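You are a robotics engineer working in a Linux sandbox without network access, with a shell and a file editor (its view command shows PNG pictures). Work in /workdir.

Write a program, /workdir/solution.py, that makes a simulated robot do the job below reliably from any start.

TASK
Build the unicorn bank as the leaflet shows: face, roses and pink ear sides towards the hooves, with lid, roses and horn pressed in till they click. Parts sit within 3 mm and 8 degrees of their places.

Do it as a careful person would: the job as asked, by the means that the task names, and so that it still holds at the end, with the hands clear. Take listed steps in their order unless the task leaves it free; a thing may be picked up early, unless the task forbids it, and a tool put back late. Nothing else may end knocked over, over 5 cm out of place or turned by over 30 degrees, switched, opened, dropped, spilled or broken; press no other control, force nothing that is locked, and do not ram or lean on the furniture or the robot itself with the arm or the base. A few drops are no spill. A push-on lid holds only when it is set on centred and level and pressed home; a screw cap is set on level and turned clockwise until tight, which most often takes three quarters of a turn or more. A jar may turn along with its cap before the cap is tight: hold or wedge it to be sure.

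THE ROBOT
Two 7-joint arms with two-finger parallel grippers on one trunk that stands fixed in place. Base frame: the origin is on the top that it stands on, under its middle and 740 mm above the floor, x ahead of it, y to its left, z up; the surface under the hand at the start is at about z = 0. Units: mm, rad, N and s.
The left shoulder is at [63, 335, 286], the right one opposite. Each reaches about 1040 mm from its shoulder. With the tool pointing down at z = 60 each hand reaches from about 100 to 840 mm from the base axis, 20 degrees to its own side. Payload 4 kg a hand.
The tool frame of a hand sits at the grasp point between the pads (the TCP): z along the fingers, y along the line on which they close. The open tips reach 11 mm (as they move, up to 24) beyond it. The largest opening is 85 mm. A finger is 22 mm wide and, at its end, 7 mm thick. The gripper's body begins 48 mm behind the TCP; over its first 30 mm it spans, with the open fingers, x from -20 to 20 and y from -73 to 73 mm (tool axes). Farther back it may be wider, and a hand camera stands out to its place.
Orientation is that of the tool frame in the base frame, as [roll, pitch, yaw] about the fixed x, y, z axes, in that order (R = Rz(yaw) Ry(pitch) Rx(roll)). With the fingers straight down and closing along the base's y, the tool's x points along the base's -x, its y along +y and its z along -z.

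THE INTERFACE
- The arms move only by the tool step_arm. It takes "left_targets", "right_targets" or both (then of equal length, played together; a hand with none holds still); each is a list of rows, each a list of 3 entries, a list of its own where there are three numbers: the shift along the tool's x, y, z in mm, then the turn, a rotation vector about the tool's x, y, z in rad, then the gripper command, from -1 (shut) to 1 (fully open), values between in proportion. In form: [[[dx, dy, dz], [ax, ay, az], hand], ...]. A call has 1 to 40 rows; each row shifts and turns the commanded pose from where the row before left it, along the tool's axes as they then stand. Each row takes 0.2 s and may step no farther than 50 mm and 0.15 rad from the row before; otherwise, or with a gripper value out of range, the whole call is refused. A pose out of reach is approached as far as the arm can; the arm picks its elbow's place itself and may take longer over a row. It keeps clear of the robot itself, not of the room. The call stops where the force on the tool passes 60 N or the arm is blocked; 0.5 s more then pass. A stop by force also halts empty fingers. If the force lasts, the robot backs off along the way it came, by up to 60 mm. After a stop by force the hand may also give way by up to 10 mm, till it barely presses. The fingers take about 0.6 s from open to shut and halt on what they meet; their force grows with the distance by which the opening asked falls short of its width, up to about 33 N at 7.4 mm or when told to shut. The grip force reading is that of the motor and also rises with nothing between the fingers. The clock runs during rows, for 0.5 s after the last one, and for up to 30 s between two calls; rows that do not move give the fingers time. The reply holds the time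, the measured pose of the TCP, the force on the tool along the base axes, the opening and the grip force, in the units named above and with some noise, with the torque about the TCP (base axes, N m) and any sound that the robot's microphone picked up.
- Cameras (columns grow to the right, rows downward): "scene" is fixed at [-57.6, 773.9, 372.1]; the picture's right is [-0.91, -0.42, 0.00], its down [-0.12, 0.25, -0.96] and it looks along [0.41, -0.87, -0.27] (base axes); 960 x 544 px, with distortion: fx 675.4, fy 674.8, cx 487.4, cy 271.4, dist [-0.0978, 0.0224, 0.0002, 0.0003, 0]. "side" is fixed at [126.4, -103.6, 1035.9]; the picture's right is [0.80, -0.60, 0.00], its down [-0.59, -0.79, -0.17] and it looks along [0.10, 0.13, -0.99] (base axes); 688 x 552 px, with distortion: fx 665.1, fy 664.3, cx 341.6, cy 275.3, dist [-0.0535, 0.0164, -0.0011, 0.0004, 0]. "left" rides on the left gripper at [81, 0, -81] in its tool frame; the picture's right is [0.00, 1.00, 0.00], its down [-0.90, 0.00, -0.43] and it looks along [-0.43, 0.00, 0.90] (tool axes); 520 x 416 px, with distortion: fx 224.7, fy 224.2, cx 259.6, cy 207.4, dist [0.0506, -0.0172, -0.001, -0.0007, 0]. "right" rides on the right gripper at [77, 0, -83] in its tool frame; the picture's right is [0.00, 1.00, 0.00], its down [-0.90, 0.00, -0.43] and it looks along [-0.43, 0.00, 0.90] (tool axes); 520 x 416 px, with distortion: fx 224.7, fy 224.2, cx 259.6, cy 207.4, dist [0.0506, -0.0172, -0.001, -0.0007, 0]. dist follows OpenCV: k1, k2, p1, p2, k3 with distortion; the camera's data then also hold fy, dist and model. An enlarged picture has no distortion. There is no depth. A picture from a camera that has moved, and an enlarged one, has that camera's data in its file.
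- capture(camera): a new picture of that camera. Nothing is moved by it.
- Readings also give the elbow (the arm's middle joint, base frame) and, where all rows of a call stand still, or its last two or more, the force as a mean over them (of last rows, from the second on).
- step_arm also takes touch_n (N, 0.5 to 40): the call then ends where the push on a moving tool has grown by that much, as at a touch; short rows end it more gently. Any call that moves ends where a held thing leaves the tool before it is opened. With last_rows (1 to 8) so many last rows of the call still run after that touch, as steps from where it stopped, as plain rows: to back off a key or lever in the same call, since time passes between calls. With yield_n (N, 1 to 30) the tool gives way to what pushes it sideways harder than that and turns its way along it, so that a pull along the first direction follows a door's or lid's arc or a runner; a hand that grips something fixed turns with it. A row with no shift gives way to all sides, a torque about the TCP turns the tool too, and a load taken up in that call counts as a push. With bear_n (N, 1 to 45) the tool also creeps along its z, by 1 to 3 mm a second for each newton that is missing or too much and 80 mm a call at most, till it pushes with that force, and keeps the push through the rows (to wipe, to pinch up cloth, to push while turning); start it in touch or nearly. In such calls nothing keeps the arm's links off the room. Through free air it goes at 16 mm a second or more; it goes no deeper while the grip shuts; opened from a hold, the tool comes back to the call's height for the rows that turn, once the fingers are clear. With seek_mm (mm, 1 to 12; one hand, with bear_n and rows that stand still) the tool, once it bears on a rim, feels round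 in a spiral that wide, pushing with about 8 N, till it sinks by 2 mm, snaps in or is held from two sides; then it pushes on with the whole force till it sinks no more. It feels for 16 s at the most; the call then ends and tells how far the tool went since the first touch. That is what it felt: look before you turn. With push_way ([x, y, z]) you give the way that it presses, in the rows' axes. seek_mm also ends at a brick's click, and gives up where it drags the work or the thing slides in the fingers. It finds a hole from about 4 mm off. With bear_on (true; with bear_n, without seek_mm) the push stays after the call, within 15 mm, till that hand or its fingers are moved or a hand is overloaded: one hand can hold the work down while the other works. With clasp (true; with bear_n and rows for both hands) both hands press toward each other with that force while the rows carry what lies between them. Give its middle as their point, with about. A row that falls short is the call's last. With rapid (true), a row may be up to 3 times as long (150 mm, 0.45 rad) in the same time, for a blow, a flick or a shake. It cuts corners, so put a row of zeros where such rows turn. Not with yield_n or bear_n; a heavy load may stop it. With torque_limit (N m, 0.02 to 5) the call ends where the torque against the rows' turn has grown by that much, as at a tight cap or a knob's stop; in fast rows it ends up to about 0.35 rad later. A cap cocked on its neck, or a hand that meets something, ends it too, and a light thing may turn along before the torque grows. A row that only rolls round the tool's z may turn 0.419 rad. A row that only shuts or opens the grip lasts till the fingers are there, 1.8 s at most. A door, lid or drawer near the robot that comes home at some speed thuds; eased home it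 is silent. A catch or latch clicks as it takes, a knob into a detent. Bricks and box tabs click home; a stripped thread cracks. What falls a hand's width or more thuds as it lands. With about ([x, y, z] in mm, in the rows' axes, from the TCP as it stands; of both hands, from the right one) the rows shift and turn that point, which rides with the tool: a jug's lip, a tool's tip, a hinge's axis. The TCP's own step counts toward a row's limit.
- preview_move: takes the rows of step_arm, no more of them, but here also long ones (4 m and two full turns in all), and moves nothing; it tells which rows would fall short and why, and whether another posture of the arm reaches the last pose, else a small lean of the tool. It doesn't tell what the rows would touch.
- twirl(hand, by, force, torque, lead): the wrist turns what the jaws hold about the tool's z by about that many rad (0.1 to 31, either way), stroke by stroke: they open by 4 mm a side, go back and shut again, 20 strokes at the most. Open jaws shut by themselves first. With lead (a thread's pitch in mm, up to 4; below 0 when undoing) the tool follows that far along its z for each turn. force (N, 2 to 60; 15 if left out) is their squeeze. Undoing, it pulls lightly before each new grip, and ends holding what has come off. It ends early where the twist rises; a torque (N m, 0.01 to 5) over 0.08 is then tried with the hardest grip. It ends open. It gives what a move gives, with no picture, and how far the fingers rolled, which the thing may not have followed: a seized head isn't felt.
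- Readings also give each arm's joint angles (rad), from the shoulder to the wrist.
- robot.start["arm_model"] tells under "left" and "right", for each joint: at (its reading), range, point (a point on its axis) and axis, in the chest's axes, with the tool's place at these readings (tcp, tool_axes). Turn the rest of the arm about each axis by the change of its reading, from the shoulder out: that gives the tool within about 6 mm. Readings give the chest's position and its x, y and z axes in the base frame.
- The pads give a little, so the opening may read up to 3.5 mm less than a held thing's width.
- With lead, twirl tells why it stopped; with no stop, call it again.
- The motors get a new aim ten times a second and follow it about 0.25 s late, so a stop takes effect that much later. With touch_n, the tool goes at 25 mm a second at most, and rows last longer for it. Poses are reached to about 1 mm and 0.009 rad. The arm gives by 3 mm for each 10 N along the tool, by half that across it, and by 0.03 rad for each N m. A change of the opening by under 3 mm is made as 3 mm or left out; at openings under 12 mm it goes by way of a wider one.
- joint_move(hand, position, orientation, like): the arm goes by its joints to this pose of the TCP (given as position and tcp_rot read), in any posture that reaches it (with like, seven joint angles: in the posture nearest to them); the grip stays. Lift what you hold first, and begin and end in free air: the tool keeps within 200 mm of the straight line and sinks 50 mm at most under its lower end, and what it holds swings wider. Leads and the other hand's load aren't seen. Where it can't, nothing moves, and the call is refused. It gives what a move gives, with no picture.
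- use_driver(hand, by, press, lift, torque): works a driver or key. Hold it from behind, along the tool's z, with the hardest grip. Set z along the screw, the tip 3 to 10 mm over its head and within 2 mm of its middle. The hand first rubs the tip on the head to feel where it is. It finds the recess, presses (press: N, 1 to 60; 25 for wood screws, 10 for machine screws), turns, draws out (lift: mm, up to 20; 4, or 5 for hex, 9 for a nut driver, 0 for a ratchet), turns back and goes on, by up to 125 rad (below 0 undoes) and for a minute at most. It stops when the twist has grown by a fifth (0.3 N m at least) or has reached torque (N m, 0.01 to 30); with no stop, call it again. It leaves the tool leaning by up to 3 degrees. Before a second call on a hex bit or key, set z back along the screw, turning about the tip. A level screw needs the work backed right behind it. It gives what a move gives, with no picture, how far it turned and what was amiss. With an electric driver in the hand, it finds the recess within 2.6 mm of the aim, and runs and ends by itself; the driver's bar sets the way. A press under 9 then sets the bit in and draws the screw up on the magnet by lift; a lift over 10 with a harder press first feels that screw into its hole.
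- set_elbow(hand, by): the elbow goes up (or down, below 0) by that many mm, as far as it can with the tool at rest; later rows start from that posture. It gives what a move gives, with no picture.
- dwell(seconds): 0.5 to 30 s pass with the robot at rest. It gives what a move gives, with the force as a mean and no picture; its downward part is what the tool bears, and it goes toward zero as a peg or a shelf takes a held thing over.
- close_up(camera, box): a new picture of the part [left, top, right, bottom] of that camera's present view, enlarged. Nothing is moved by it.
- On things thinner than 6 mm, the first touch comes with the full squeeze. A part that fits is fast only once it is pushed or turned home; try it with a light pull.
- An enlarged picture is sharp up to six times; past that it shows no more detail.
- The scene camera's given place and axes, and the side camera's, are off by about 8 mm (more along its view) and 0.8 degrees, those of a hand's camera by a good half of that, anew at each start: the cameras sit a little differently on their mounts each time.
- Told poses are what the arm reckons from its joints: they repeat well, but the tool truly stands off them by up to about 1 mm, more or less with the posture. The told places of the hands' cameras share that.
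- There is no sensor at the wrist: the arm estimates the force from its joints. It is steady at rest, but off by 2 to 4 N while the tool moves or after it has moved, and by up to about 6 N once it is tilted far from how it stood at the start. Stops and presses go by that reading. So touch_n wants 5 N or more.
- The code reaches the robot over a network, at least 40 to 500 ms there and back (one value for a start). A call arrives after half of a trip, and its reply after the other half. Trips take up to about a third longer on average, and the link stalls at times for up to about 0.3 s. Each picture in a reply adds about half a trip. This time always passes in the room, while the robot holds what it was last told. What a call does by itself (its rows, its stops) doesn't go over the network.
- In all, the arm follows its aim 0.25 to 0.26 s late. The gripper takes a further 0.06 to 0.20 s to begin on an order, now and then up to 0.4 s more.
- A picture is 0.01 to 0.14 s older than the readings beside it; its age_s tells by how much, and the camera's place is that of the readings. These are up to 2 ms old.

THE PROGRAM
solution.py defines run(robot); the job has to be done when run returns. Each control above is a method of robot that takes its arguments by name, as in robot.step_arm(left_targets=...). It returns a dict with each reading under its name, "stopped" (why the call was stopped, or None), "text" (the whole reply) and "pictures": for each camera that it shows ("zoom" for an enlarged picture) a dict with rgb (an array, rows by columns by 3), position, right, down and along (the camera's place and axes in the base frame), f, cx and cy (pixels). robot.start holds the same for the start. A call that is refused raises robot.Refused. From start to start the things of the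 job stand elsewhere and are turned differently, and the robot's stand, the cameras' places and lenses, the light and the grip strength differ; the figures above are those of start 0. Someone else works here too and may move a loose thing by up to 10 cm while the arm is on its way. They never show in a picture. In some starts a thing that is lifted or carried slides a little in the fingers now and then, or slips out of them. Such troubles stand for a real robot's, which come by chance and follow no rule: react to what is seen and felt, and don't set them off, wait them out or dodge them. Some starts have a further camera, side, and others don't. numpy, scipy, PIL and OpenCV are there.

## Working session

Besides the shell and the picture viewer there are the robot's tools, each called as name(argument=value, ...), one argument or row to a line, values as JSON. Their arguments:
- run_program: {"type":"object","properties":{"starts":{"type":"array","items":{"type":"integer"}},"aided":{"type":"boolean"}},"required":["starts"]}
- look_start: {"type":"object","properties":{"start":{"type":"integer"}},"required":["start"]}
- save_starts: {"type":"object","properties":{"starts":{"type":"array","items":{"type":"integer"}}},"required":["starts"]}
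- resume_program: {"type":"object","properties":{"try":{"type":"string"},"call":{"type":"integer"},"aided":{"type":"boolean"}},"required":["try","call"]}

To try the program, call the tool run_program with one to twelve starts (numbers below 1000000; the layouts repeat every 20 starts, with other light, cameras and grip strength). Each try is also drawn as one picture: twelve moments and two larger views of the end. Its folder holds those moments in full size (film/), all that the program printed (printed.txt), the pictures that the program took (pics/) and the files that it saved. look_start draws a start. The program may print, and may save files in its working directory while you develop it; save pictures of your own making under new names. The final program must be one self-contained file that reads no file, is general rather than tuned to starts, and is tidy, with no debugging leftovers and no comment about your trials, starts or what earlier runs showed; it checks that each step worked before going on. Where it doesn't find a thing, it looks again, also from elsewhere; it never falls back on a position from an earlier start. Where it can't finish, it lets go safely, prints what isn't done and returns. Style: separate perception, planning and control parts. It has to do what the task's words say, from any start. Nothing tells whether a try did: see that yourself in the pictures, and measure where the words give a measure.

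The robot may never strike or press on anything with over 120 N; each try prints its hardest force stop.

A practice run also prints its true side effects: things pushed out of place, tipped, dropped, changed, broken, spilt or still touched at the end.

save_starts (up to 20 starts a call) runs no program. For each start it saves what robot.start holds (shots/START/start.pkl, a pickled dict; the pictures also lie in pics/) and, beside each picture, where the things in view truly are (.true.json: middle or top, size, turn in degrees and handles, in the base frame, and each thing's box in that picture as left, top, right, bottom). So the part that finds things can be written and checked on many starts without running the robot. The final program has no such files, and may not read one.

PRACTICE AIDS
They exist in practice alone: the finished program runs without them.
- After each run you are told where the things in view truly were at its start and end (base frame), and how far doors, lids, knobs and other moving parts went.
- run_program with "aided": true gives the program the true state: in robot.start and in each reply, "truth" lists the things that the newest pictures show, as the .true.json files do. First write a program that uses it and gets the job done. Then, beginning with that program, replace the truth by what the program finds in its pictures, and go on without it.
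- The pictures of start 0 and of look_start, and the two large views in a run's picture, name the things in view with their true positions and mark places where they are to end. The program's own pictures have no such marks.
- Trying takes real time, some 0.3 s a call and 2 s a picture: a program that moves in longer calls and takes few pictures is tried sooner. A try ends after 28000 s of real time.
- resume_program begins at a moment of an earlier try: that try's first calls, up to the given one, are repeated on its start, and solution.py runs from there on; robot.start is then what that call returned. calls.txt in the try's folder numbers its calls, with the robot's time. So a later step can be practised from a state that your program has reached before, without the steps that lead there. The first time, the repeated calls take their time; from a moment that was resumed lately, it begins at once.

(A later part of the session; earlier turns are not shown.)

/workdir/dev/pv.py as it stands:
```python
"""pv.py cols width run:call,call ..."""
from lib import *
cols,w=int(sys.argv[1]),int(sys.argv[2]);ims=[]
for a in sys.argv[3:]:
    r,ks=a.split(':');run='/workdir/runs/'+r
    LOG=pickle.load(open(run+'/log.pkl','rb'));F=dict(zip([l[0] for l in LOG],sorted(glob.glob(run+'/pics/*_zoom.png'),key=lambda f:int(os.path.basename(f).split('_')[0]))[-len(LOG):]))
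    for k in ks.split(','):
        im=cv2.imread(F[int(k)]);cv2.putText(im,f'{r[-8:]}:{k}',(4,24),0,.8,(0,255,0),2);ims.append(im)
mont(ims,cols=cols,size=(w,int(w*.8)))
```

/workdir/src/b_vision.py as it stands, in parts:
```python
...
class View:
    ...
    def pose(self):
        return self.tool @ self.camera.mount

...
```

View /workdir/dev/v.png

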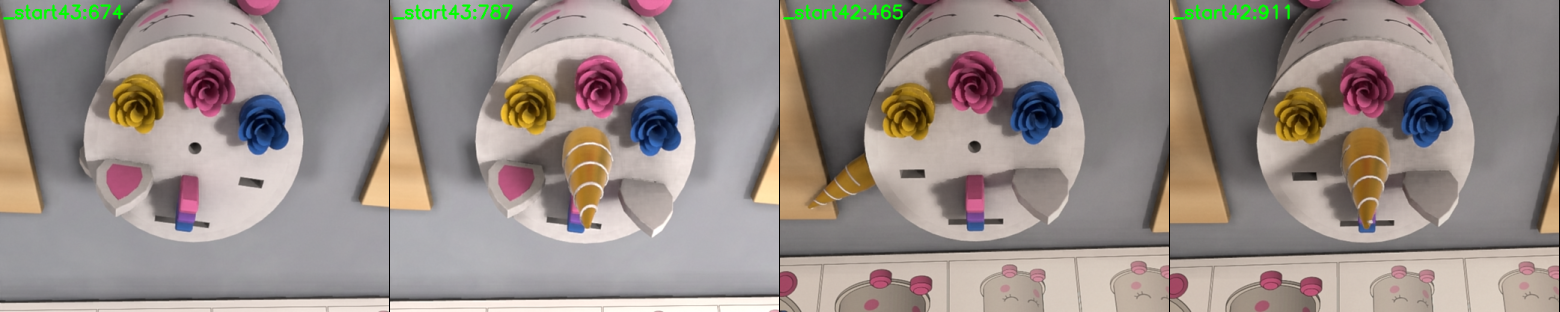

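```bash
cd /workdir; cat > dev/er.sh <<'E'
#!/bin/bash
# er.sh run from to : trace without the routine lines
awk -v a=${2:-0} -v b=${3:-9999} '$1+0>=a && $1+0<=b' runs/$1/trace.txt | grep -v "read \|  # \|leave\|fit lid\|fit cup\|advance\|not where\|confirm\|has not been\|fit horn\|set_in\|insert\| pick \| check \|grasps (" | sed -e 's/  */ /g' -e 's/\[ /[/g' -e 's/ \]/]/g' -e 's/ \[[0-9]*s\]//; s/; the commanded pose.*//; s/array(//g; s/ cam \[[^]]*\]//; s/\(left\|right\) ear/\1/g; s/_grasps//; s/ [0-9.]*s$//; s/depth [0-9.]* //; s/the right arm stopped on its way: stopped (right hand): //' | awk '{if($2=="peck"&&$3=="False"){printf "x%s,%s,%s ",$5,$6,$7; p=1} else {if(p)print ""; p=0; print}}' | cut -c1-${4:-120}
E
for s in 43 42; do echo == $s; n=$(grep -m1 DROP runs/036_start$s/trace.txt | awk '{print $1}'); dev/er.sh 036_start$s $n | grep -v "seated [pbyh]\|held horn"| head -70; done
```

```text
== 43
 381 DROP left [374. 100. 127.]
 384 !! left: dropped
 384 survey ['left']
 420 fit left [375.2 102.3 9.9] yaw 80.4 tilt 6.6 1.0 [-0.6 0.1 2.4]
 426 fit left [375. 100.1 14.1] yaw 85.9 tilt 2.2 0.51 [-1.5 1.1 -1.8]
 428 fit left [373.8 100.2 11.7] yaw 83.5 tilt 1.7 0.4 [-0. 0.5 0.5]
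 428 survey ['left']
 493 !! left: not found on the table: left
 493 survey ['left']
 511 fit left [0. 0. 0.] yaw 0.0 tilt 0.0 0.0 [365. -50. 21.2]
 511 survey ['left']
 546 fit left [373.7 101.7 8.1] yaw 84.1 tilt 0.4 0.8 [0.3 -0.8 4.2]
 552 fit left [332.8 66.9 11.1] yaw -108.8 tilt 96.1 0.04 [54.2 38.5 16.3]
 552 survey ['left']
 590 fit left [373.8 100.8 15.4] yaw 83.7 tilt 4.2 0.96 [0.4 1.2 -3.1]
 596 fit left [335.4 58. 14.2] yaw -168.4 tilt 31.6 0.11 [45. 39.6 0.1]
 604 fit right [363.1 -49.8 22.7] yaw -92.4 tilt 0.9 0.9 [2.1 -0.3 -1.5]
 606 fit right [364.9 -49.6 20.7] yaw -92.3 tilt 0.1 0.78 [0.1 -0.4 0.6]
 608 grasp [0. -0. 9.97] point [0. -0. -1.] tilt 0
 617 DROP right [370. 47. 117.]
 620 !! right: dropped
 622 survey ['right']
 636 fit right [368.8 46.3 23.3] yaw -98.3 tilt 0.9 0.93 [0.4 0.7 -2.1]
 641 fit right [367.2 47. 22.8] yaw -98.0 tilt 0.9 0.83 [2.1 0. -1.5]
 643 fit right [369. 46.8 20.2] yaw -98.6 tilt 0.6 0.8 [-0.2 0.2 1.]
 645 grasp [-2.34 -0. 10.28] point [-0.26 -0. -0.97] tilt 15
 661 sounded -1.2
 667 peck True off [-0.4 -0.3 -0.4] open 3.2
 674 seated right ([-0. , -0.02, 0.25]), [0.07, -0.06, -0.04]))
 682 grasp [-2.05 -2.42 25.12] point [-0.61 -0.72 -0.34] tilt 34
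x[1.1,-0.3,7.6] x[-1.1,0.7,7.7] x[3.1,-0.5,7.8] x[1.3,1.1,7.8] x[-0.8,-0.6,7.8] x[3.7,0.9,7.9] x[-3.1,0.6,7.5] x[0.9,-2.
 727 peck True off [5.7 -0.1 3.6] open 19.1
 735 press left horn
 745 seated right ([-0. , -0.01, 0.31]), [0.07, -0.1 , -0.03]))
 747 fit left [374.2 100.5 12.6] yaw 83.7 tilt 1.6 0.52 [-0.6 0.5 -0.4]
 750 fit left [373.4 100.7 11.3] yaw 84.4 tilt 0.4 0.51 [0.5 0.4 1.]
 752 grasp [1.51 0. 16.38] point [0.5 0. -0.87] tilt 30
 772 sounded -1.0
 778 peck True off [0.6 0.6 -0.5] open 3.2
 785 seated left ([-0.04, -0.23, 0.84]), [-0.3 , -0.04, -0.03]))
 787 seated right ([0. , 0.04, 0.11]), [0.28, -0.03, -0.01]))
 787 seated left ([-0.02, -0.15, 0.99]), [-0.01, -0.12, 0.01]))
 788 !! The unicorn bank is built.
 788 end
== 42
 383 DROP left [314. 17. 171.]
 386 !! left: dropped
 388 survey ['left']
 396 fit left [316.3 18.9 11.5] yaw 77.4 tilt 3.6 0.84 [-1.8 -1.2 0.8]
 410 fit left [274.6 38.9 15.7] yaw 87.2 tilt 92.0 0.2 [30.3 -11.7 10.8]
 410 survey ['left']
 426 fit left [313.2 17.9 15.1] yaw 81.3 tilt 0.8 0.89 [0.9 -1. -2.8]
 433 fit left [315.5 16.9 14.2] yaw 79.0 tilt 2.2 0.5 [-2. 0.1 -1.9]
 435 fit left [314. 17. 11.8] yaw 81.0 tilt 0.5 0.43 [0. 0.1 0.4]
 437 grasp [0. 0. 15.97] point [0. -0. -1.] tilt 0
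 454 sounded 9.6
 458 peck True off [-0.7 -0.5 0.] open 3.2
 465 seated left ([0. , -0.28, 0.24]), [-0.57, -0.06, -0.05]))
 469 fit right [313.7 -104.5 22.5] yaw -90.8 tilt 0.9 0.84 [1.5 -0.6 -1.2]
 471 fit right [314.9 -104.9 20.8] yaw -90.8 tilt 0.4 0.82 [0.1 -0. 0.4]
 473 grasp [0.78 0. 16.07] point [0.26 -0. -0.97] tilt 15
 482 DROP right [321. -64. 92.]
 485 !! right: dropped
 487 survey ['right']
 514 fit right [320.3 -87.1 8.2] yaw -91.0 tilt 5.4 0.88 [-0.5 1.4 9.1]
 516 fit right [374.9 -67.8 11.6] yaw 39.1 tilt 92.7 0.32 [-55.6 -32.9 20.]
 516 survey ['right']
 543 fit right [319.7 -95.5 9.] yaw -90.6 tilt 9.3 0.94 [0.1 10.7 8.5]
 545 fit right [378.4 -44.3 7.9] yaw 131.0 tilt 83.6 0.25 [-56.7 -29.1 21.6]
 545 survey ['right']
 574 fit right [319.8 -95. 10.2] yaw -90.4 tilt 7.7 0.9 [0. 9.9 7.2]
 576 fit right [374.9 -70.4 11.] yaw 34.3 tilt 96.8 0.26 [-56.7 -30.2 21.6]
 576 survey ['right']
 602 fit right [319.9 -91.6 8.] yaw -90.7 tilt 7.2 0.86 [-0. 6.3 9.3]
 604 fit right [378.2 -39.6 8.2] yaw 131.4 tilt 84.0 0.26 [-56.6 -33.8 21.3]
 604 survey ['right']
 646 fit right [320.4 -102.8 14.6] yaw 89.4 tilt 98.6 1.0 [-0.5 2.2 18.5]
 651 fit right [285.7 -96. 12.] yaw -56.7 tilt 102.1 0.3 [35.6 -4.4 21.9]
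 651 survey ['right']
 705 !! right: not found on the table: right
 716 grasp [1.59 -2.74 19.12] point [0.47 -0.81 -0.34] tilt 19
 736 peck True off [1.8 0.6 0.3] open 20.8
 744 press left horn
 754 seated left ([0. , -0.26, 0.44]), [-0.3 , -0.11, -0.06]))
 754 survey ['right']
 769 fit right [379.8 -47.2 7.7] yaw 128.7 tilt 82.5 0.26 [-56. -25.3 21.5]
 769 survey ['right']
 822 !! right: not found on the table: right
 822 survey ['right']
 836 fit right [380.3 -47.7 7.8] yaw 129.3 tilt 82.7 0.26 [-56.4 -24.8 21.5]
 836 survey ['right']
 893 !! right: not found on the table: right
 893 survey ['right']
 907 fit right [405.3 -69.6 17.2] yaw 133.0 tilt 87.4 0.36 [-82.7 -2.7 13.2]
 911 seated left ([0. , -0.37, 0.28]), [-0.48, -0.07, -0.09]))
 913 !! Not done: right.
 913 end
```

```bash
cd /workdir; for s in 41 51; do echo == $s; n=$(grep -m1 DROP runs/036_start$s/trace.txt | awk '{print $1}'); dev/er.sh 036_start$s $n | grep -v "seated [pbyh]\|held horn\|survey"| head -64; done;  python3 dev/pv.py 6 260 036_start42:514,516,646,651,410 036_start43:552
```

```text
== 41
 335 DROP left [374. -98. 113.]
 338 !! left: dropped
 349 fit left [387.6 -99.5 7.2] yaw -87.7 tilt 91.9 0.91 [0.6 0.4 -4.7]
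 361 fit left [388.2 -98.8 2.3] yaw -87.4 tilt 82.0 0.88 [0.2 -0.1 -2.2]
 364 fit left [387.9 -98.7 1.5] yaw -89.0 tilt 89.8 0.64 [0.3 -0.3 0.4]
 364 building None
 367 grasp [-0. -2.97 1.41] point [-0. 0.97 -0.26] tilt 15
 375 lay_down right
 386 fit left [159. 29.2 3.2] yaw -56.6 tilt 80.5 0.85 [-0.6 -0.2 -3.5]
 388 fit left [158.6 28.9 1.4] yaw -60.0 tilt 89.9 0.61 [-0.3 -0.1 0.6]
 390 grasp [-0. -8.51 13.03] point [-0. 0.64 -0.77] tilt 50
 401 held left [0.82 -1.12 0.58] [0.3 -0.5 -0.7] op 20.0 sh 0.91 0.75
 407 held left [0.37 1.12 0.34] [-2.5 -0.5 3.8] op 19.6 sh 0.91 0.76
 412 held left [-0.01 -0.01 0.01] [-0.1 -0.1 -0.2] op 19.6 sh 0.91 0.79
 416 sounded -0.2
x[-0.5,-0.1,9.] x[1.6,-0.,10.2] x[-2.4,-0.7,10.] x[0.4,1.,9.3] x[-1.9,0.7,10.1] x[0.4,-1.4,9.6] x[3.2,-0.5,9.9] x[-3.7,-
 440 !! left: it does not go in
 442 lay_down right
 456 fit left [157.5 28.4 1.6] yaw -59.5 tilt 81.5 0.91 [0.1 0.3 -1.6]
 458 fit left [157.4 28.4 1.8] yaw -57.1 tilt 90.6 0.72 [-0. 0.2 0.3]
 463 grasp [0. -9.59 6.61] point [-0. 0.5 -0.87] tilt 61
 474 held left [0.18 -0.49 0.15] [0.1 -0.2 -0.2] op 22.0 sh 0.90 0.75
 477 refused joint_move was refused: it found no way there; nothing moved
 483 held left [1.69 0.01 1.11] [-0.7 0.5 0.6] op 21.1 sh 0.91 0.65
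 488 held left [0.06 -0. 0.03] [-0.1 0.1 -0.4] op 21.1 sh 0.90 0.68
 492 sounded 0.0
x[-0.2,-0.6,9.] x[0.9,-0.9,10.1] 
 504 peck True off [-1.6 -0.6 0.8] open 21.6
 511 seated left ([0.02, -0.39, 0.21]), [-0.01, -0.1 , -0.]))
 515 fit right [364.1 -254.6 22.6] yaw -89.9 tilt 1.2 0.9 [1.2 -0.3 -1.3]
 517 fit right [365. -254.6 20.4] yaw -89.4 tilt 0.6 0.77 [0.1 -0.3 0.9]
 519 grasp [0.78 0. 16.07] point [0.26 0. -0.97] tilt 15
 528 DROP right [375. -156. 114.]
 531 !! right: dropped
 566 fit right [374.2 -120.5 8.1] yaw 88.7 tilt 7.1 0.92 [1.3 -0.7 -9.8]
 569 fit right [358.3 -136. 5.5] yaw -81.3 tilt 101.4 0.35 [15.1 0.5 9.2]
 602 fit right [373.8 -121. 8.8] yaw 88.6 tilt 6.2 0.93 [1.7 -1.2 -10.5]
 605 fit right [358.9 -135.7 5.6] yaw -78.8 tilt 102.9 0.37 [14.9 0.3 9.4]
 638 fit right [373.8 -122.2 9.8] yaw 88.4 tilt 7.1 0.94 [1.7 -0.6 -11.5]
 641 fit right [358.9 -135.8 5.8] yaw -82.3 tilt 100.9 0.35 [14.3 0.3 8.8]
 676 fit right [374.1 -120.2 6.2] yaw 88.6 tilt 7.1 0.92 [1.4 -1. -7.9]
 679 fit right [359.4 -135.7 6.6] yaw -77.7 tilt 103.8 0.36 [14.5 0.4 8.7]
 743 !! right: not found on the table: right
 751 grasp [-0.37 -2.7 21.27] point [0.09 0.64 -0.77] tilt 41
 763 !! horn: the held thing left the tool
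 783 building None
 785 grasp [-0.18 0.09 8.82] point [-0.78 0.37 0.5] tilt 21
 795 lay_down right
 809 grasp [-0.1 0.14 19.12] point [-0.57 0.74 -0.34] tilt 32
x[1.4,0.2,10.1] x[-0.5,-0.2,10.5] 
 846 peck True off [2.8 0.1 1.2] open 20.0
 854 press right horn
 866 seated left ([0.02, -0.42, 0.95]), [0.13, -0.02, 0.04]))
 870 fit right [433. -262.7 16.2] yaw -176.7 tilt 95.9 0.11 [-56.9 127.2 -2.7]
 934 !! right: not found on the table: right
 950 fit right [434.1 -261.3 16.1] yaw 118.3 tilt 84.3 0.13 [-56.3 126.1 -5.5]
1010 !! right: not found on the table: right
1026 fit right [434.1 -261.1 16.4] yaw 116.8 tilt 85.4 0.13 [-56.5 125.8 -5.5]
1067 fit right [310.2 34.6 13.1] yaw 31.2 tilt 22.7 0.81 [28.4 -30.5 82.2]
1069 fit right [0. 0. 0.] yaw 0.0 tilt 0.0 0.0 [335. 8. 94.2]
1071 seated left ([0.02, -0.43, 0.82]), [0.03, 0.05, 0.06]))
1073 !! Not done: right.
1073 end
== 51
 390 DROP left [368. -93. 83.]
 393 !! left: dropped
 404 fit left [353. -91.4 16.] yaw -123.2 tilt 103.1 0.94 [-1.6 -2.8 3.2]
 416 fit left [352.5 -93.1 14.5] yaw -99.6 tilt 82.8 0.93 [-0.9 -0.1 -0.3]
 418 fit left [352.2 -94.2 17.5] yaw -88.6 tilt 102.1 0.65 [-0.7 0.1 1.4]
 418 building None
 421 grasp [0. 0.13 13.] point [0. -1. -0.] tilt 12
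 429 lay_down right
 439 fit left [217.4 28.4 3.6] yaw -120.9 tilt 80.4 0.93 [-0.7 -0.2 -3.9]
 441 fit left [218. 27.9 -0.9] yaw -123.2 tilt 86.9 0.52 [-1.1 0.3 2.1]
 441 building None
 443 grasp [-0. 2.97 13.41] point [-0. -0.97 -0.26] tilt 12
 454 !! left: the fingers shut to 15.6 mm
 462 fit left [220.5 31.2 5.5] yaw -115.2 tilt 89.4 0.91 [-0.2 0.7 -3.6]
 464 fit left [220. 31.8 2.2] yaw -114.7 tilt 90.0 0.72 [0.3 0.2 -0.2]
 464 building None
 466 grasp [-0. 0.13 13.] point [-0. -1. -0.] tilt 1
 474 lay_down left
 483 fit left [158.2 6.7 3.] yaw 58.1 tilt 79.9 0.93 [-0.9 0. -3.4]
 486 fit left [158.1 6.8 2.5] yaw 58.7 tilt 89.6 0.79 [-0.9 0.1 -0.6]
 490 grasp [0. 8.51 17.03] point [-0. -0.64 -0.77] tilt 50
 501 !! left: the fingers shut to 7.5 mm
 505 fit left [142.2 10.4 3.4] yaw 65.8 tilt 83.4 0.94 [-0.7 0. -3.]
 507 fit left [141.8 10.6 1.2] yaw 67.6 tilt 89.2 0.77 [-0.4 -0.1 0.6]
 508 grasp [0. 8.51 17.03] point [0. -0.64 -0.77] tilt 49
 519 !! left: the left has left the fingers
 528 fit left [139.5 16.4 2.9] yaw 64.3 tilt 88.3 0.94 [-2.8 -1.2 -1.3]
 538 fit left [137.1 14.7 3.3] yaw 62.6 tilt 80.5 0.94 [-0.3 0.1 -3.6]
 541 fit left [137. 14.7 1.9] yaw 63.5 tilt 89.7 0.78 [-0.4 0.3 -0.]
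 548 grasp [0. 8.51 17.03] point [0. -0.64 -0.77] tilt 50
 561 !! left: the fingers shut to 0.0 mm
 565 fit left [116.4 26.8 3.7] yaw 62.7 tilt 83.9 0.9 [-0.4 0.7 -3.2]
 567 fit left [115.9 27.1 2.3] yaw 62.1 tilt 89.5 0.73 [0. 0.4 -0.5]
 568 grasp [-0. 8.51 17.03] point [-0. -0.64 -0.77] tilt 49
 582 !! left: the left has left the fingers
 586 fit left [109.5 44. 5.4] yaw 41.5 tilt 87.1 0.95 [-2.8 1. -4.]
 586 !! left: not found on the table: leaflet
 586 !! right: no clear way for the left hand
 588 fit right [364. -155.5 23.] yaw -89.6 tilt 0.9 0.86 [1.3 -0.5 -1.8]
 590 fit right [365.4 -155.7 21.] yaw -91.5 tilt 0.4 0.7 [-0.5 -0.4 0.2]
 592 grasp [0. -0. 9.97] point [0. -0. -1.] tilt 0
 601 DROP right [370. -102. 111.]
 604 !! right: dropped
 604 !! right: no clear way for the left hand
 608 fit right [112. 43.6 8.8] yaw 50.4 tilt 82.3 0.63 [-5.5 1.2 -8.7]
 608 !! right: not found on the table: leaflet
 610 fit right [104.8 45.8 13.8] yaw 27.1 tilt 98.5 0.5 [2. -0.8 -9.7]
 617 fit right [370.3 -102.4 27.6] yaw 82.5 tilt 0.4 0.89 [-1.2 0.4 2.6]
 617 !! right: not found on the table: leaflet
 617 !! right: no clear way for the left hand
 617 !! horn: no clear way for the left hand
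 624 grasp [-0.19 -0.05 17.18] point [-0.84 -0.22 -0.5] tilt 42
 645 peck True off [0.6 -0.2 0.5] open 19.2
 652 press left horn
 664 fit left [107.8 45. 2.7] yaw 41.2 tilt 81.0 0.92 [-1. -0. -2.9]
 667 fit left [107.8 45. 2.] yaw 41.3 tilt 89.8 0.77 [-1. 0.2 -0.1]
 670 grasp [-0. 8.51 17.03] point [0. -0.64 -0.77] tilt 50
 683 !! left: the fingers shut to 0.0 mm
 687 fit left [86.5 60.9 5.] yaw 46.0 tilt 90.1 0.75 [-0.5 0.5 -2.9]
 690 fit left [86.3 61. 1.7] yaw 46.5 tilt 89.6 0.81 [-0.4 0.3 0.2]
 690 building None
 692 grasp [-0. 9.59 18.61] point [0. -0.5 -0.87] tilt 60
 702 lay_down left
 711 fit left [164.3 84.3 2.9] yaw 30.5 tilt 81.0 0.93 [0.1 0.6 -3.]
```

View /workdir/dev/v.png

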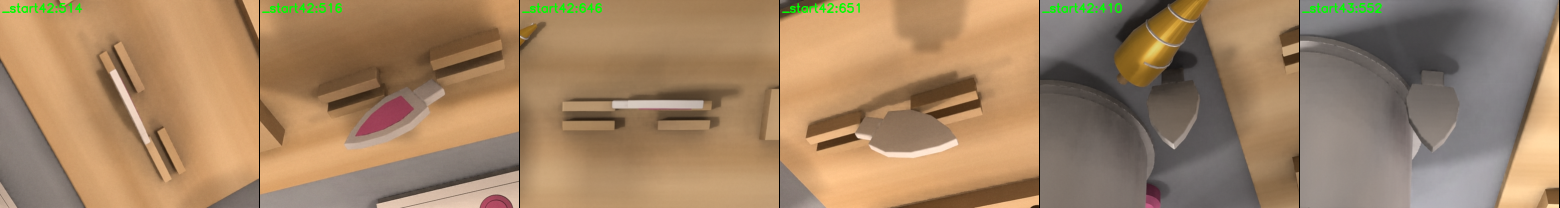

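```bash
cd /workdir; wc -l src/*.py; cat src/a_geometry.py src/b_vision.py
```

```text
   260 src/a_geometry.py
   268 src/b_vision.py
   562 src/c_finders.py
   262 src/d_arm.py
   145 src/e_routes.py
   326 src/f_grasps.py
   199 src/g_control.py
   598 src/h_job.py
  2620 total
"""Builds the unicorn bank: sleeve, lid, three roses, two ears and the horn.

The file has five parts: geometry and the parts' dimensions, perception (pictures to
poses), planning (poses to grasps and routes), control (routes to robot calls) and the
job itself.  Lengths are in mm, angles in rad, poses are 4 x 4 matrices in the base frame.
"""
import contextlib
import copy
import heapq
import itertools
from collections import namedtuple

import cv2
import numpy as np
from numpy.linalg import inv as inverse
from scipy.linalg import block_diag
from scipy.optimize import least_squares
from scipy.spatial.transform import Rotation

# ======================================================================================
# Geometry
# ======================================================================================

X, Y, Z = np.eye(3)
DOWN = np.diag([-1.0, 1.0, -1.0])       # fingers down, camera towards the robot
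DEG = np.pi / 180


class Trouble(Exception):
    """A step did not work out; the message tells what was seen or felt."""


class Lost(Trouble):
    """A thing is not where it was last seen."""


class BadGrip(Trouble):
    """A part can't be set in the way it is held."""


class OutOfReach(Trouble):
    """A hand can't do what was asked of it."""


class Refusal(OutOfReach):
    """The robot has refused a call."""


def norm(v):
    return np.linalg.norm(v, axis=-1)


def unit(v):
    v = np.asarray(v, float)
    return v / np.maximum(norm(v), 1e-12)[..., None]


def wrap(angle):
    return (angle + np.pi) % (2 * np.pi) - np.pi


def turn(vector):
    """The rotation matrix of a rotation vector."""
    return cv2.Rodrigues(np.array(vector, float))[0]


def turn_vector(rotation):
    return Rotation.from_matrix(rotation).as_rotvec()


def swing(a, b):
    """The rotation vector of the least turn that takes direction a to direction b."""
    axis = np.cross(a, b)
    angle = np.arctan2(norm(axis), np.dot(a, b))
    if norm(axis) < 1e-9:
        axis = np.cross(a, X if abs(a[0]) < 0.9 else Y)
    return unit(axis) * angle


def angle_between(a, b):
    return np.arccos(np.clip(np.sum(unit(a) * unit(b), axis=-1), -1, 1))


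def heading(angle):
    return np.array([np.cos(angle), np.sin(angle), 0.0])


def frame(rotation=None, place=(0, 0, 0)):
    pose = np.eye(4)
    if rotation is not None:
        pose[:3, :3] = rotation
    pose[:3, 3] = place
    return pose


def level_frame(place, yaw):
    return frame(turn(Z * yaw), place)


def axis_frame(place, axis):
    """A pose whose z runs along the given axis."""
    return frame(turn(swing(Z, unit(axis))), place)


def yaw_of(pose):
    return np.arctan2(pose[1, 0] - pose[0, 1], pose[0, 0] + pose[1, 1])


def apply(pose, points):
    return np.asarray(points, float) @ pose[:3, :3].T + pose[:3, 3]


def shifted(pose, shift):
    return frame(pose[:3, :3], pose[:3, 3] + shift)


def nudged(pose, change):
    """The pose shifted by change[:3] and turned about its own origin by change[3:]."""
    return frame(turn(change[3:]) @ pose[:3, :3], pose[:3, 3] + change[:3])


def raised(poses, height):
    poses = np.array(poses)
    poses[..., 2, 3] += height
    return poses


def is_upright(pose):
    return pose[2, 2] > 0.8


def levelled(pose):
    return level_frame(pose[:3, 3], yaw_of(pose))


def spun_like(pose, model):
    """The pose turned about its own z so that it comes nearest to another."""
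    return pose @ level_frame((0, 0, 0), yaw_of(inverse(pose) @ model))


def difference(a, b):
    """The change that nudges pose a into pose b."""
    return np.r_[b[:3, 3] - a[:3, 3], turn_vector(b[:3, :3] @ a[:3, :3].T)]


def distance(a, b):
    return norm(a[:3, 3] - b[:3, 3])


def circle(radius, centre=(0, 0, 0), count=36):
    angles = np.linspace(0, 2 * np.pi, count, endpoint=False)
    return np.c_[np.cos(angles), np.sin(angles), np.zeros(count)] * radius + centre


def rectangle(centre, width, depth):
    corners = np.array([[-1, -1, 0], [1, -1, 0], [1, 1, 0], [-1, 1, 0]])
    return corners * [width / 2, depth / 2, 0] + centre


def grid(*axes):
    return np.array(list(itertools.product(*axes)), float)


# ======================================================================================
# Dimensions.  Every part's z points up when it is built in, and its -y to the hooves.
# ======================================================================================

# Cup: origin in the middle of its foot.
CUP_HEIGHT, CUP_OUTER, CUP_FOOT, FOOT_HEIGHT = 90.0, 45.4, 53.9, 4.0
HOOVES, HOOF_RADIUS, HOOF_HEIGHT = np.array([[-25, -57.5, 0], [25, -57.5, 0]]), 12.5, 9.0

# Sleeve: origin in the middle of its upper rim.
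SLEEVE_HEIGHT, SLEEVE_OUTER, SLEEVE_INNER = 85.0, 48.9, 46.4
SLEEVE_SEAT = 89.0                      # height of its rim on the cup
CHEEK_ANGLE, CHEEK_DEPTH = 35 * DEG, 57.0

# Lid: origin in the middle of its upper face.
LID_RADIUS, LID_DEPTH, LID_SEAT = 49.0, 13.4, 94.2
HOLE_RADIUS, SLOT_SIZE, COIN_SLOT_SIZE = 2.85, (11.5, 4.5), (28.0, 3.5)
COIN_SLOT = np.array([0, 36.5, 0])
MANE_FOOT, MANE_SIZE = np.array([0, 21.5, 0]), np.array([8.0, 23.0, 24.6])

# Where the leaflet puts each part on the lid, in the leaflet's order.
ROSE_HOLES = {"blue": (-25.5, -22.5, 0), "pink": (0, -34, 0), "yellow": (25.5, -22.5, 0)}
EAR_SLOTS = {"left ear": (-29.1, 9, 0), "right ear": (29.1, 9, 0)}
HORN_HOLE = {"horn": (0, -4, 0)}
SEATS = {name: np.array(place, float)
         for name, place in {**ROSE_HOLES, **EAR_SLOTS, **HORN_HOLE}.items()}


def kind_of(name):
    return "rose" if name in ROSE_HOLES else "ear" if name in EAR_SLOTS else name


def is_turned(name):
    return kind_of(name) in ("rose", "horn")


# For each kind of part: the height of its middle, and the radius of a ball round it.
EXTENTS = {"cup": (45, 95), "sleeve": (-35, 75), "lid": (0, 62), "rose": (3, 24), "ear": (14, 34),
           "horn": (22, 44)}


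def middle_of(name, pose):
    return apply(pose, EXTENTS[kind_of(name)][0] * Z)


# Roses and horn: origin where the peg meets the body.  Profiles are (height, radius).
PEG_LENGTH = 11.0
PEG = [(-11, 1.85), (-10, 2.8), (0, 2.8)]
ROSE_DISC = [(0, 9.5), (5.5, 9.5)]
ROSE_PETALS = [(5.5, 6.8), (13.5, 9.5), (16, 5.0)]
HORN_BODY = [(0, 10.5), (12.5, 10.5), (59.5, 0.8)]

# Ear: origin where the tab meets the body.  Outlines are (half width, height).
EAR_THICKNESS, EAR_TAB = 4.0, (10.8, 12.0)
EAR_OUTLINE = [(10.1, 0), (12.3, 10.7), (10.15, 22.6), (5.0, 33), (0, 39.5)]
EAR_PINK = [(0.633 * width, 4.7 + 0.73 * height) for width, height in EAR_OUTLINE]

# Parts boards: origin in the middle, on the table.  One of them carries the racks.
BOARD_SIZE, BOARD_TOP, RACK_TOP = 200.0, 9.0, 21.0
RACK_HOLES = np.array([(-60, -50, 0), (-15, -50, 0), (30, -50, 0), (60, 40, 0)]) + Z * RACK_TOP
EAR_STANDS = {"left ear": np.array([-55, 40, 21.0]), "right ear": np.array([0, 40, 21.0])}
RACK_BLOCKS = [((118, 28), (-15, -50, 0)), ((28, 28), (60, 40, 0)),
               ((30, 17), (0, 40, 0)), ((30, 17), (-55, 40, 0))]

# Leaflet: origin in the middle of its lower edge, y away from the reader.
LEAFLET_WIDTH, LEAFLET_LENGTH, LEAFLET_SLOPE = 420.0, 297.0, 63 * DEG

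# Gripper, in its tool frame.
MAX_OPENING, PAD_WIDTH, PAD_LENGTH, PAD_THICKNESS = 85.0, 22.0, 38.0, 7.0


def fingertip(opening):
    """How far the tips reach beyond the TCP at this opening."""
    return 24.0 - 13.0 * (opening / MAX_OPENING) ** 2


def finger_boxes(opening):
    """The fingers and the palm, as (low corner, high corner) in the tool frame."""
    tip, gap = fingertip(opening), opening / 2
    one_side = [((-11, gap, tip - PAD_LENGTH), (11, gap + PAD_THICKNESS, tip)),
                ((-7.5, gap + 5, tip - PAD_LENGTH), (7.5, gap + 13, tip - 7)),
                ((-15, gap, tip - 60), (15, gap + 30, tip - PAD_LENGTH))]
    boxes = [np.array(box, float) for box in one_side]
    boxes += [np.sort(box * [1, -1, 1], axis=0) for box in boxes]
    return boxes + [np.array([(-19.0, -66, -100), (19, 66, -48)])]


def solid_of(profile, count=36):
    """Points on the rings of a turned profile."""
    return np.vstack([circle(radius, (0, 0, height), count) for height, radius in profile])


def mirrored(outline, y):
    """The closed loop of a symmetric flat outline, in the plane at that y."""
    half = np.array([(width, y, height) for width, height in outline], float)
    return np.vstack([half, half[-2::-1] * [-1, 1, 1]])


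# ======================================================================================
# Perception: pictures, and fitting a part's outline to their edges
# ======================================================================================

class Camera:
    """A hand camera: where it rides on the tool, its lens and its colour cast."""

    def __init__(self, picture, tool):
        u, _, vt = np.linalg.svd(np.column_stack([picture[k] for k in ("right", "down", "along")]))
        self.mount = inverse(tool) @ frame(u @ vt, picture["position"])
        self.calibrated = False
        self.lens = picture
        self.size = np.array(picture["rgb"].shape[1::-1])
        colours = picture["rgb"].reshape(-1, 3).astype(np.float32) + 1
        grey = colours[(colours.min(1) > 50) & (colours.min(1) > 0.72 * colours.max(1))]
        cast = np.median(grey / grey.mean(1, keepdims=True), axis=0) if len(grey) else 1
        self.gain = np.float32(1 / cast)

    def box(self, tool, points):
        """The part of the camera's view that holds these points."""
        local = apply(inverse(tool @ self.mount), points)
        flat = local[:, :2] / np.maximum(local[:, 2:], 1)
        r2 = np.minimum((flat ** 2).sum(1, keepdims=True), 2.0)
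        k1, k2 = self.lens["dist"][:2]
        pixels = flat * (1 + k1 * r2 + k2 * r2 ** 2) * self.lens["f"]
        pixels += [self.lens["cx"], self.lens["cy"]]
        middle = (pixels.min(0) + pixels.max(0)) / 2
        half = np.clip(max(np.ptp(pixels, axis=0) / self.size), 1 / 6, 1) * self.size / 2
        middle = np.clip(middle, half, self.size - half)
        return [int(round(v)) for v in np.r_[middle - half, middle + half]]


def hidden(eye, points, pose, boxes):
    """Which points lie behind one of some boxes, given in the frame of that pose."""
    eye = apply(inverse(pose), eye)
    way = (apply(inverse(pose), points) - eye)[..., None, :]
    way = np.where(np.abs(way) < 1e-9, 1e-9, way)
    boxes = np.array(boxes)
    a, b = (boxes[:, 0] - eye) / way, (boxes[:, 1] - eye) / way
    enter, leave = np.minimum(a, b).max(-1), np.maximum(a, b).min(-1)
    return ((enter < leave) & (enter < 1) & (leave > 0)).any(-1)


class View:
    """An enlarged, undistorted picture, taken at a tool pose, and the boxes that may block it."""

    def __init__(self, picture, camera, tool, blockers):
        self.rgb = cv2.GaussianBlur(picture["rgb"].astype(np.float32) * camera.gain, (0, 0), 0.6)
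        self.grey = self.rgb.mean(2)
        self.focal = float(picture["f"])
        self.centre = np.array([picture["cx"], picture["cy"]], float)
        self.size = np.array(self.grey.shape[::-1])
        self.camera, self.tool = camera, tool
        self.blockers = self.in_sight(blockers, 0.5)

    def in_sight(self, blockers, margin):
        kept = [(pose, [box + [[-margin], [margin]] for box in boxes if self.may_show(pose, box)])
                for pose, boxes in blockers]
        return [(pose, boxes) for pose, boxes in kept if boxes]

    def past(self, blockers, margin):
        """The same view, with more things that block it."""
        view = copy.copy(self)
        view.blockers = self.blockers + self.in_sight(blockers, margin)
        return view

    @property
    def pose(self):
        return self.tool @ self.camera.mount

    @property
    def eye(self):
        return self.pose[:3, 3]

    def project(self, points):
        local = apply(inverse(self.pose), points)
        return local[..., :2] / np.maximum(local[..., 2:], 1) * self.focal + self.centre

    def scale(self, point):
        """Pixels per mm at that point."""
        return self.focal / max(apply(inverse(self.pose), point)[2], 1)

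    def rays(self, pixels):
        flat = (np.asarray(pixels, float) - self.centre) / self.focal
        return np.concatenate([flat, np.ones_like(flat[..., :1])], -1) @ self.pose[:3, :3].T

    def on_plane(self, pixels, point, normal=Z):
        rays = self.rays(pixels)
        reach = np.dot(point - self.eye, normal) / np.minimum(rays @ normal, -0.05)
        return self.eye + rays * reach[..., None]

    def at_height(self, pixels, height):
        return self.on_plane(pixels, Z * height)

    def holds(self, pixels, border=2):
        return np.all((pixels > border) & (pixels < self.size - 1 - border), axis=-1)

    def sample(self, pixels, image=None):
        pixels = np.ascontiguousarray(pixels, np.float32)
        return cv2.remap(self.rgb if image is None else image, pixels, None, cv2.INTER_LINEAR,
                         borderMode=cv2.BORDER_REPLICATE)

    def may_show(self, pose, box):
        pixels = self.project(apply(pose, grid(*np.transpose(box))))
        return np.all((pixels.max(0) > 0) & (pixels.min(0) < self.size))

    def sees(self, points):
        """Which points lie in the picture and are not hidden."""
        seen = self.holds(self.project(points))
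        for pose, boxes in self.blockers:
            seen[seen] = ~hidden(self.eye, points[seen], pose, boxes)
        return seen


def tint(rgb, colour):
    """How clearly each pixel has that colour: above 1 it counts as that colour."""
    red, green, blue = np.moveaxis(rgb, -1, 0)
    total = red + green + blue + 25
    if colour == "blue":
        return np.minimum((blue - red) / 0.20, (green - red + 0.06 * total) / 0.08) / total
    if colour == "pink":
        return np.minimum((0.5 * (red + blue) - green) / 0.085, (red - blue) / 0.02) / total
    if colour == "wood":
        warm = (red - blue) / total
        return np.minimum(warm / 0.07, (0.075 - (0.5 * (red + blue) - green) / total) / 0.04)
    return np.minimum((red - blue) / 0.37, (green - blue) / 0.2) / (red + blue + 16)  # also gold


Contour = namedtuple("Contour", "points normals kind")
Contour.__doc__ = """Points of a part's outline in its own frame, their outward normals in a
picture, and what lies inside: 'dark', 'light', 'any' or a colour."""


def contour(view, pose, loop, kind, spacing=1.0, inward=False):
    """Spread points along a closed loop of the part."""
    corners = view.project(apply(pose, loop))
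    sides, flat = np.roll(loop, -1, 0) - loop, np.roll(corners, -1, 0) - corners
    counts = np.maximum(1, (norm(sides) / spacing).astype(int))
    side = np.repeat(np.arange(len(loop)), counts)
    share = (np.arange(len(side)) - np.repeat(np.cumsum(counts) - counts, counts) + 0.5)
    points = loop[side] + sides[side] * (share / counts[side])[:, None]
    winding = np.sign(np.sum(corners[:, 0] * flat[:, 1] - corners[:, 1] * flat[:, 0]))
    normals = unit(flat[:, ::-1] * [1, -1])[side] * winding * (-1 if inward else 1)
    return Contour(points, normals, kind)


def only(outline, keep):
    return Contour(outline.points[keep], outline.normals[keep], outline.kind)


def silhouette(view, pose, solid, kind, spacing=1.0):
    """The outline of a convex solid that is given by points."""
    pixels = view.project(apply(pose, solid)).astype(np.float32)
    return contour(view, pose, solid[cv2.convexHull(pixels, returnPoints=False)[:, 0]],
                   kind, spacing)


def covered(view, pose, points, solid, margin=0.0):
    """Which points of the part fall within the picture of a convex solid of it."""
    hull = cv2.convexHull(view.project(apply(pose, solid)).astype(np.float32))[:, 0]
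    sides = np.roll(hull, -1, 0) - hull
    outward = unit(sides[:, ::-1] * [1, -1])
    beyond = view.project(apply(pose, points)) @ outward.T - np.sum(hull * outward, 1)
    return beyond.max(1) < margin * view.scale(pose[:3, 3])


def squeezed(pose, way, share):
    """The pose of a soft part that is pressed to a share of its width along some way."""
    return frame((np.eye(3) + (share - 1) * np.outer(way, way)) @ pose[:3, :3], pose[:3, 3])


def find_edges(view, pixels, outline, reach):
    """The offset (px) of the best edge along each normal, and whether there is one."""
    offsets = np.arange(-reach - 3, reach + 3.01, 0.5)
    colours = view.sample(pixels[:, None] + offsets[:, None] * outline.normals[:, None])
    slope = (colours[:, 2:] - colours[:, :-2])[:, 3:-3]
    inside, outside = colours[:, :-8], colours[:, 8:]
    level = np.maximum(inside.mean(2), outside.mean(2)) + 20
    if outline.kind in ("dark", "light"):
        strength = slope.mean(2) * (1 if outline.kind == "dark" else -1)
    else:
        strength = norm(slope) / np.sqrt(3)
    weight = 1 - 0.4 * np.minimum(np.abs(offsets[4:-4]) / reach, 1) ** 2
    if outline.kind == "wood":
        weight = weight * (tint(inside, "wood") > 0.8)
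    elif outline.kind not in ("dark", "light", "any"):
        within, without = tint(inside, outline.kind), tint(outside, outline.kind)
        weight = weight * ((within > 0.8) & (without < np.maximum(1.0, 0.6 * within)))
    middle = strength[:, 1:-1]
    peak = (middle >= strength[:, :-2]) & (middle >= strength[:, 2:])
    rating = middle * peak * np.broadcast_to(weight, strength.shape)[:, 1:-1]
    best, row = rating.argmax(1) + 1, np.arange(len(pixels))
    before, at, after = (strength[row, best + k] for k in (-1, 0, 1))
    fraction = 0.5 * (before - after) / np.minimum(before - 2 * at + after, -1e-6)
    found = rating[row, best - 1] > 0.018 * level[row, best]
    return offsets[4:-4][best] + 0.5 * np.clip(fraction, -1, 1), found


Fit = namedtuple("Fit", "pose support")
Fit.__doc__ = "A part's pose, and the share of its visible outline that lies on edges."

FREE = np.array([20, 20, 20, 0.3, 0.3, 0.3])            # how far a fit may stray
STANDING = np.array([20, 20, 0.02, 1e-4, 1e-4, 0.3])
SLIDING = np.array([3, 3, 0.02, 1e-4, 1e-4, 0.01])
LEVEL = np.array([20, 20, 20, 1e-3, 1e-3, 0.3])
UNTURNED = np.array([20, 20, 0.02, 1e-4, 1e-4, 0.003])
IN_SLOT = np.array([20, 0.01, 20, 0.003, 0.3, 0.003])


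def match_outline(model, pose, views, reach, way):
    """For every visible outline point: its distance to an edge (px), and how that changes as
    the part shifts, turns, and spreads along some way."""
    misses, slopes, scales, count, total = [], [], [], 0, 0
    for view in views:
        scale = view.scale(pose[:3, 3])
        for outline in model(view, pose):
            total += len(outline.points)
            outline = only(outline, view.sees(apply(pose, outline.points)))
            if not len(outline.points):
                continue
            points = apply(pose, outline.points)
            pixels = view.project(points)
            offset, found = find_edges(view, pixels, outline, max(1.5, round(reach * scale)))
            count += len(points)
            axes = view.pose[:3, :3]
            flat = (pixels - view.centre) / view.focal
            normal = np.c_[outline.normals, -np.sum(outline.normals * flat, 1)] @ axes.T
            normal *= view.focal / np.maximum((points - view.eye) @ axes[:, 2], 1)[:, None]
            arms = points - pose[:3, 3]
            slopes.append(np.c_[normal, np.cross(arms, normal), (arms @ way) * (normal @ way)][found])
            misses.append(offset[found])
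            scales.append(np.full(found.sum(), scale))
    if not count:
        return np.zeros(0), np.zeros((0, 7)), np.zeros(0), 0
    return (np.concatenate(misses), np.vstack(slopes), np.concatenate(scales),
            max(count, total / 2, 30))


def fit_outline(model, guess, views, reaches=(2, 1, 0.6, 0.6), freedom=FREE, axes=np.eye(3),
                squeeze=None):
    """Move a part's model until its outline lies on the pictures' edges.

    Edges are sought within each reach in turn.  The freedom counts along the given axes;
    along their y, a soft part is thought to be pressed to the share given as squeeze.
    """
    pose, share, way = guess, squeeze or 1.0, axes[:, 1]
    basis = block_diag(axes, axes, 1)
    stiffness = basis @ np.diag(np.r_[freedom, 0.02 if squeeze else 1e-6] ** -2.0) @ basis.T
    for reach in reaches:
        misses, slopes, scales, count = match_outline(model, squeezed(pose, way, share), views,
                                                      reach, way)
        if len(misses) < 12:
            return Fit(pose, 0.0)
        strayed, change = np.r_[difference(guess, pose), share - (squeeze or 1)], np.zeros(7)
        for tolerance in (0.6, 0.35, 0.2, 0.2):
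            spread = np.maximum(0.4, tolerance * reach * scales)
            weights = 1 / (spread ** 2 + (misses - slopes @ change) ** 2) ** 2 * spread ** 2
            change = np.linalg.solve((slopes.T * weights) @ slopes + stiffness,
                                     slopes.T @ (weights * misses) - stiffness @ strayed)
        pose, share = nudged(pose, change[:6]), share * (1 + change[6])
    close = np.abs(misses - slopes @ change) < np.maximum(0.8, 0.2 * scales)
    return Fit(pose, close.sum() / count)


def best_fit(fits):
    return max(fits, key=lambda fit: fit.support, default=Fit(np.eye(4), 0.0))
```

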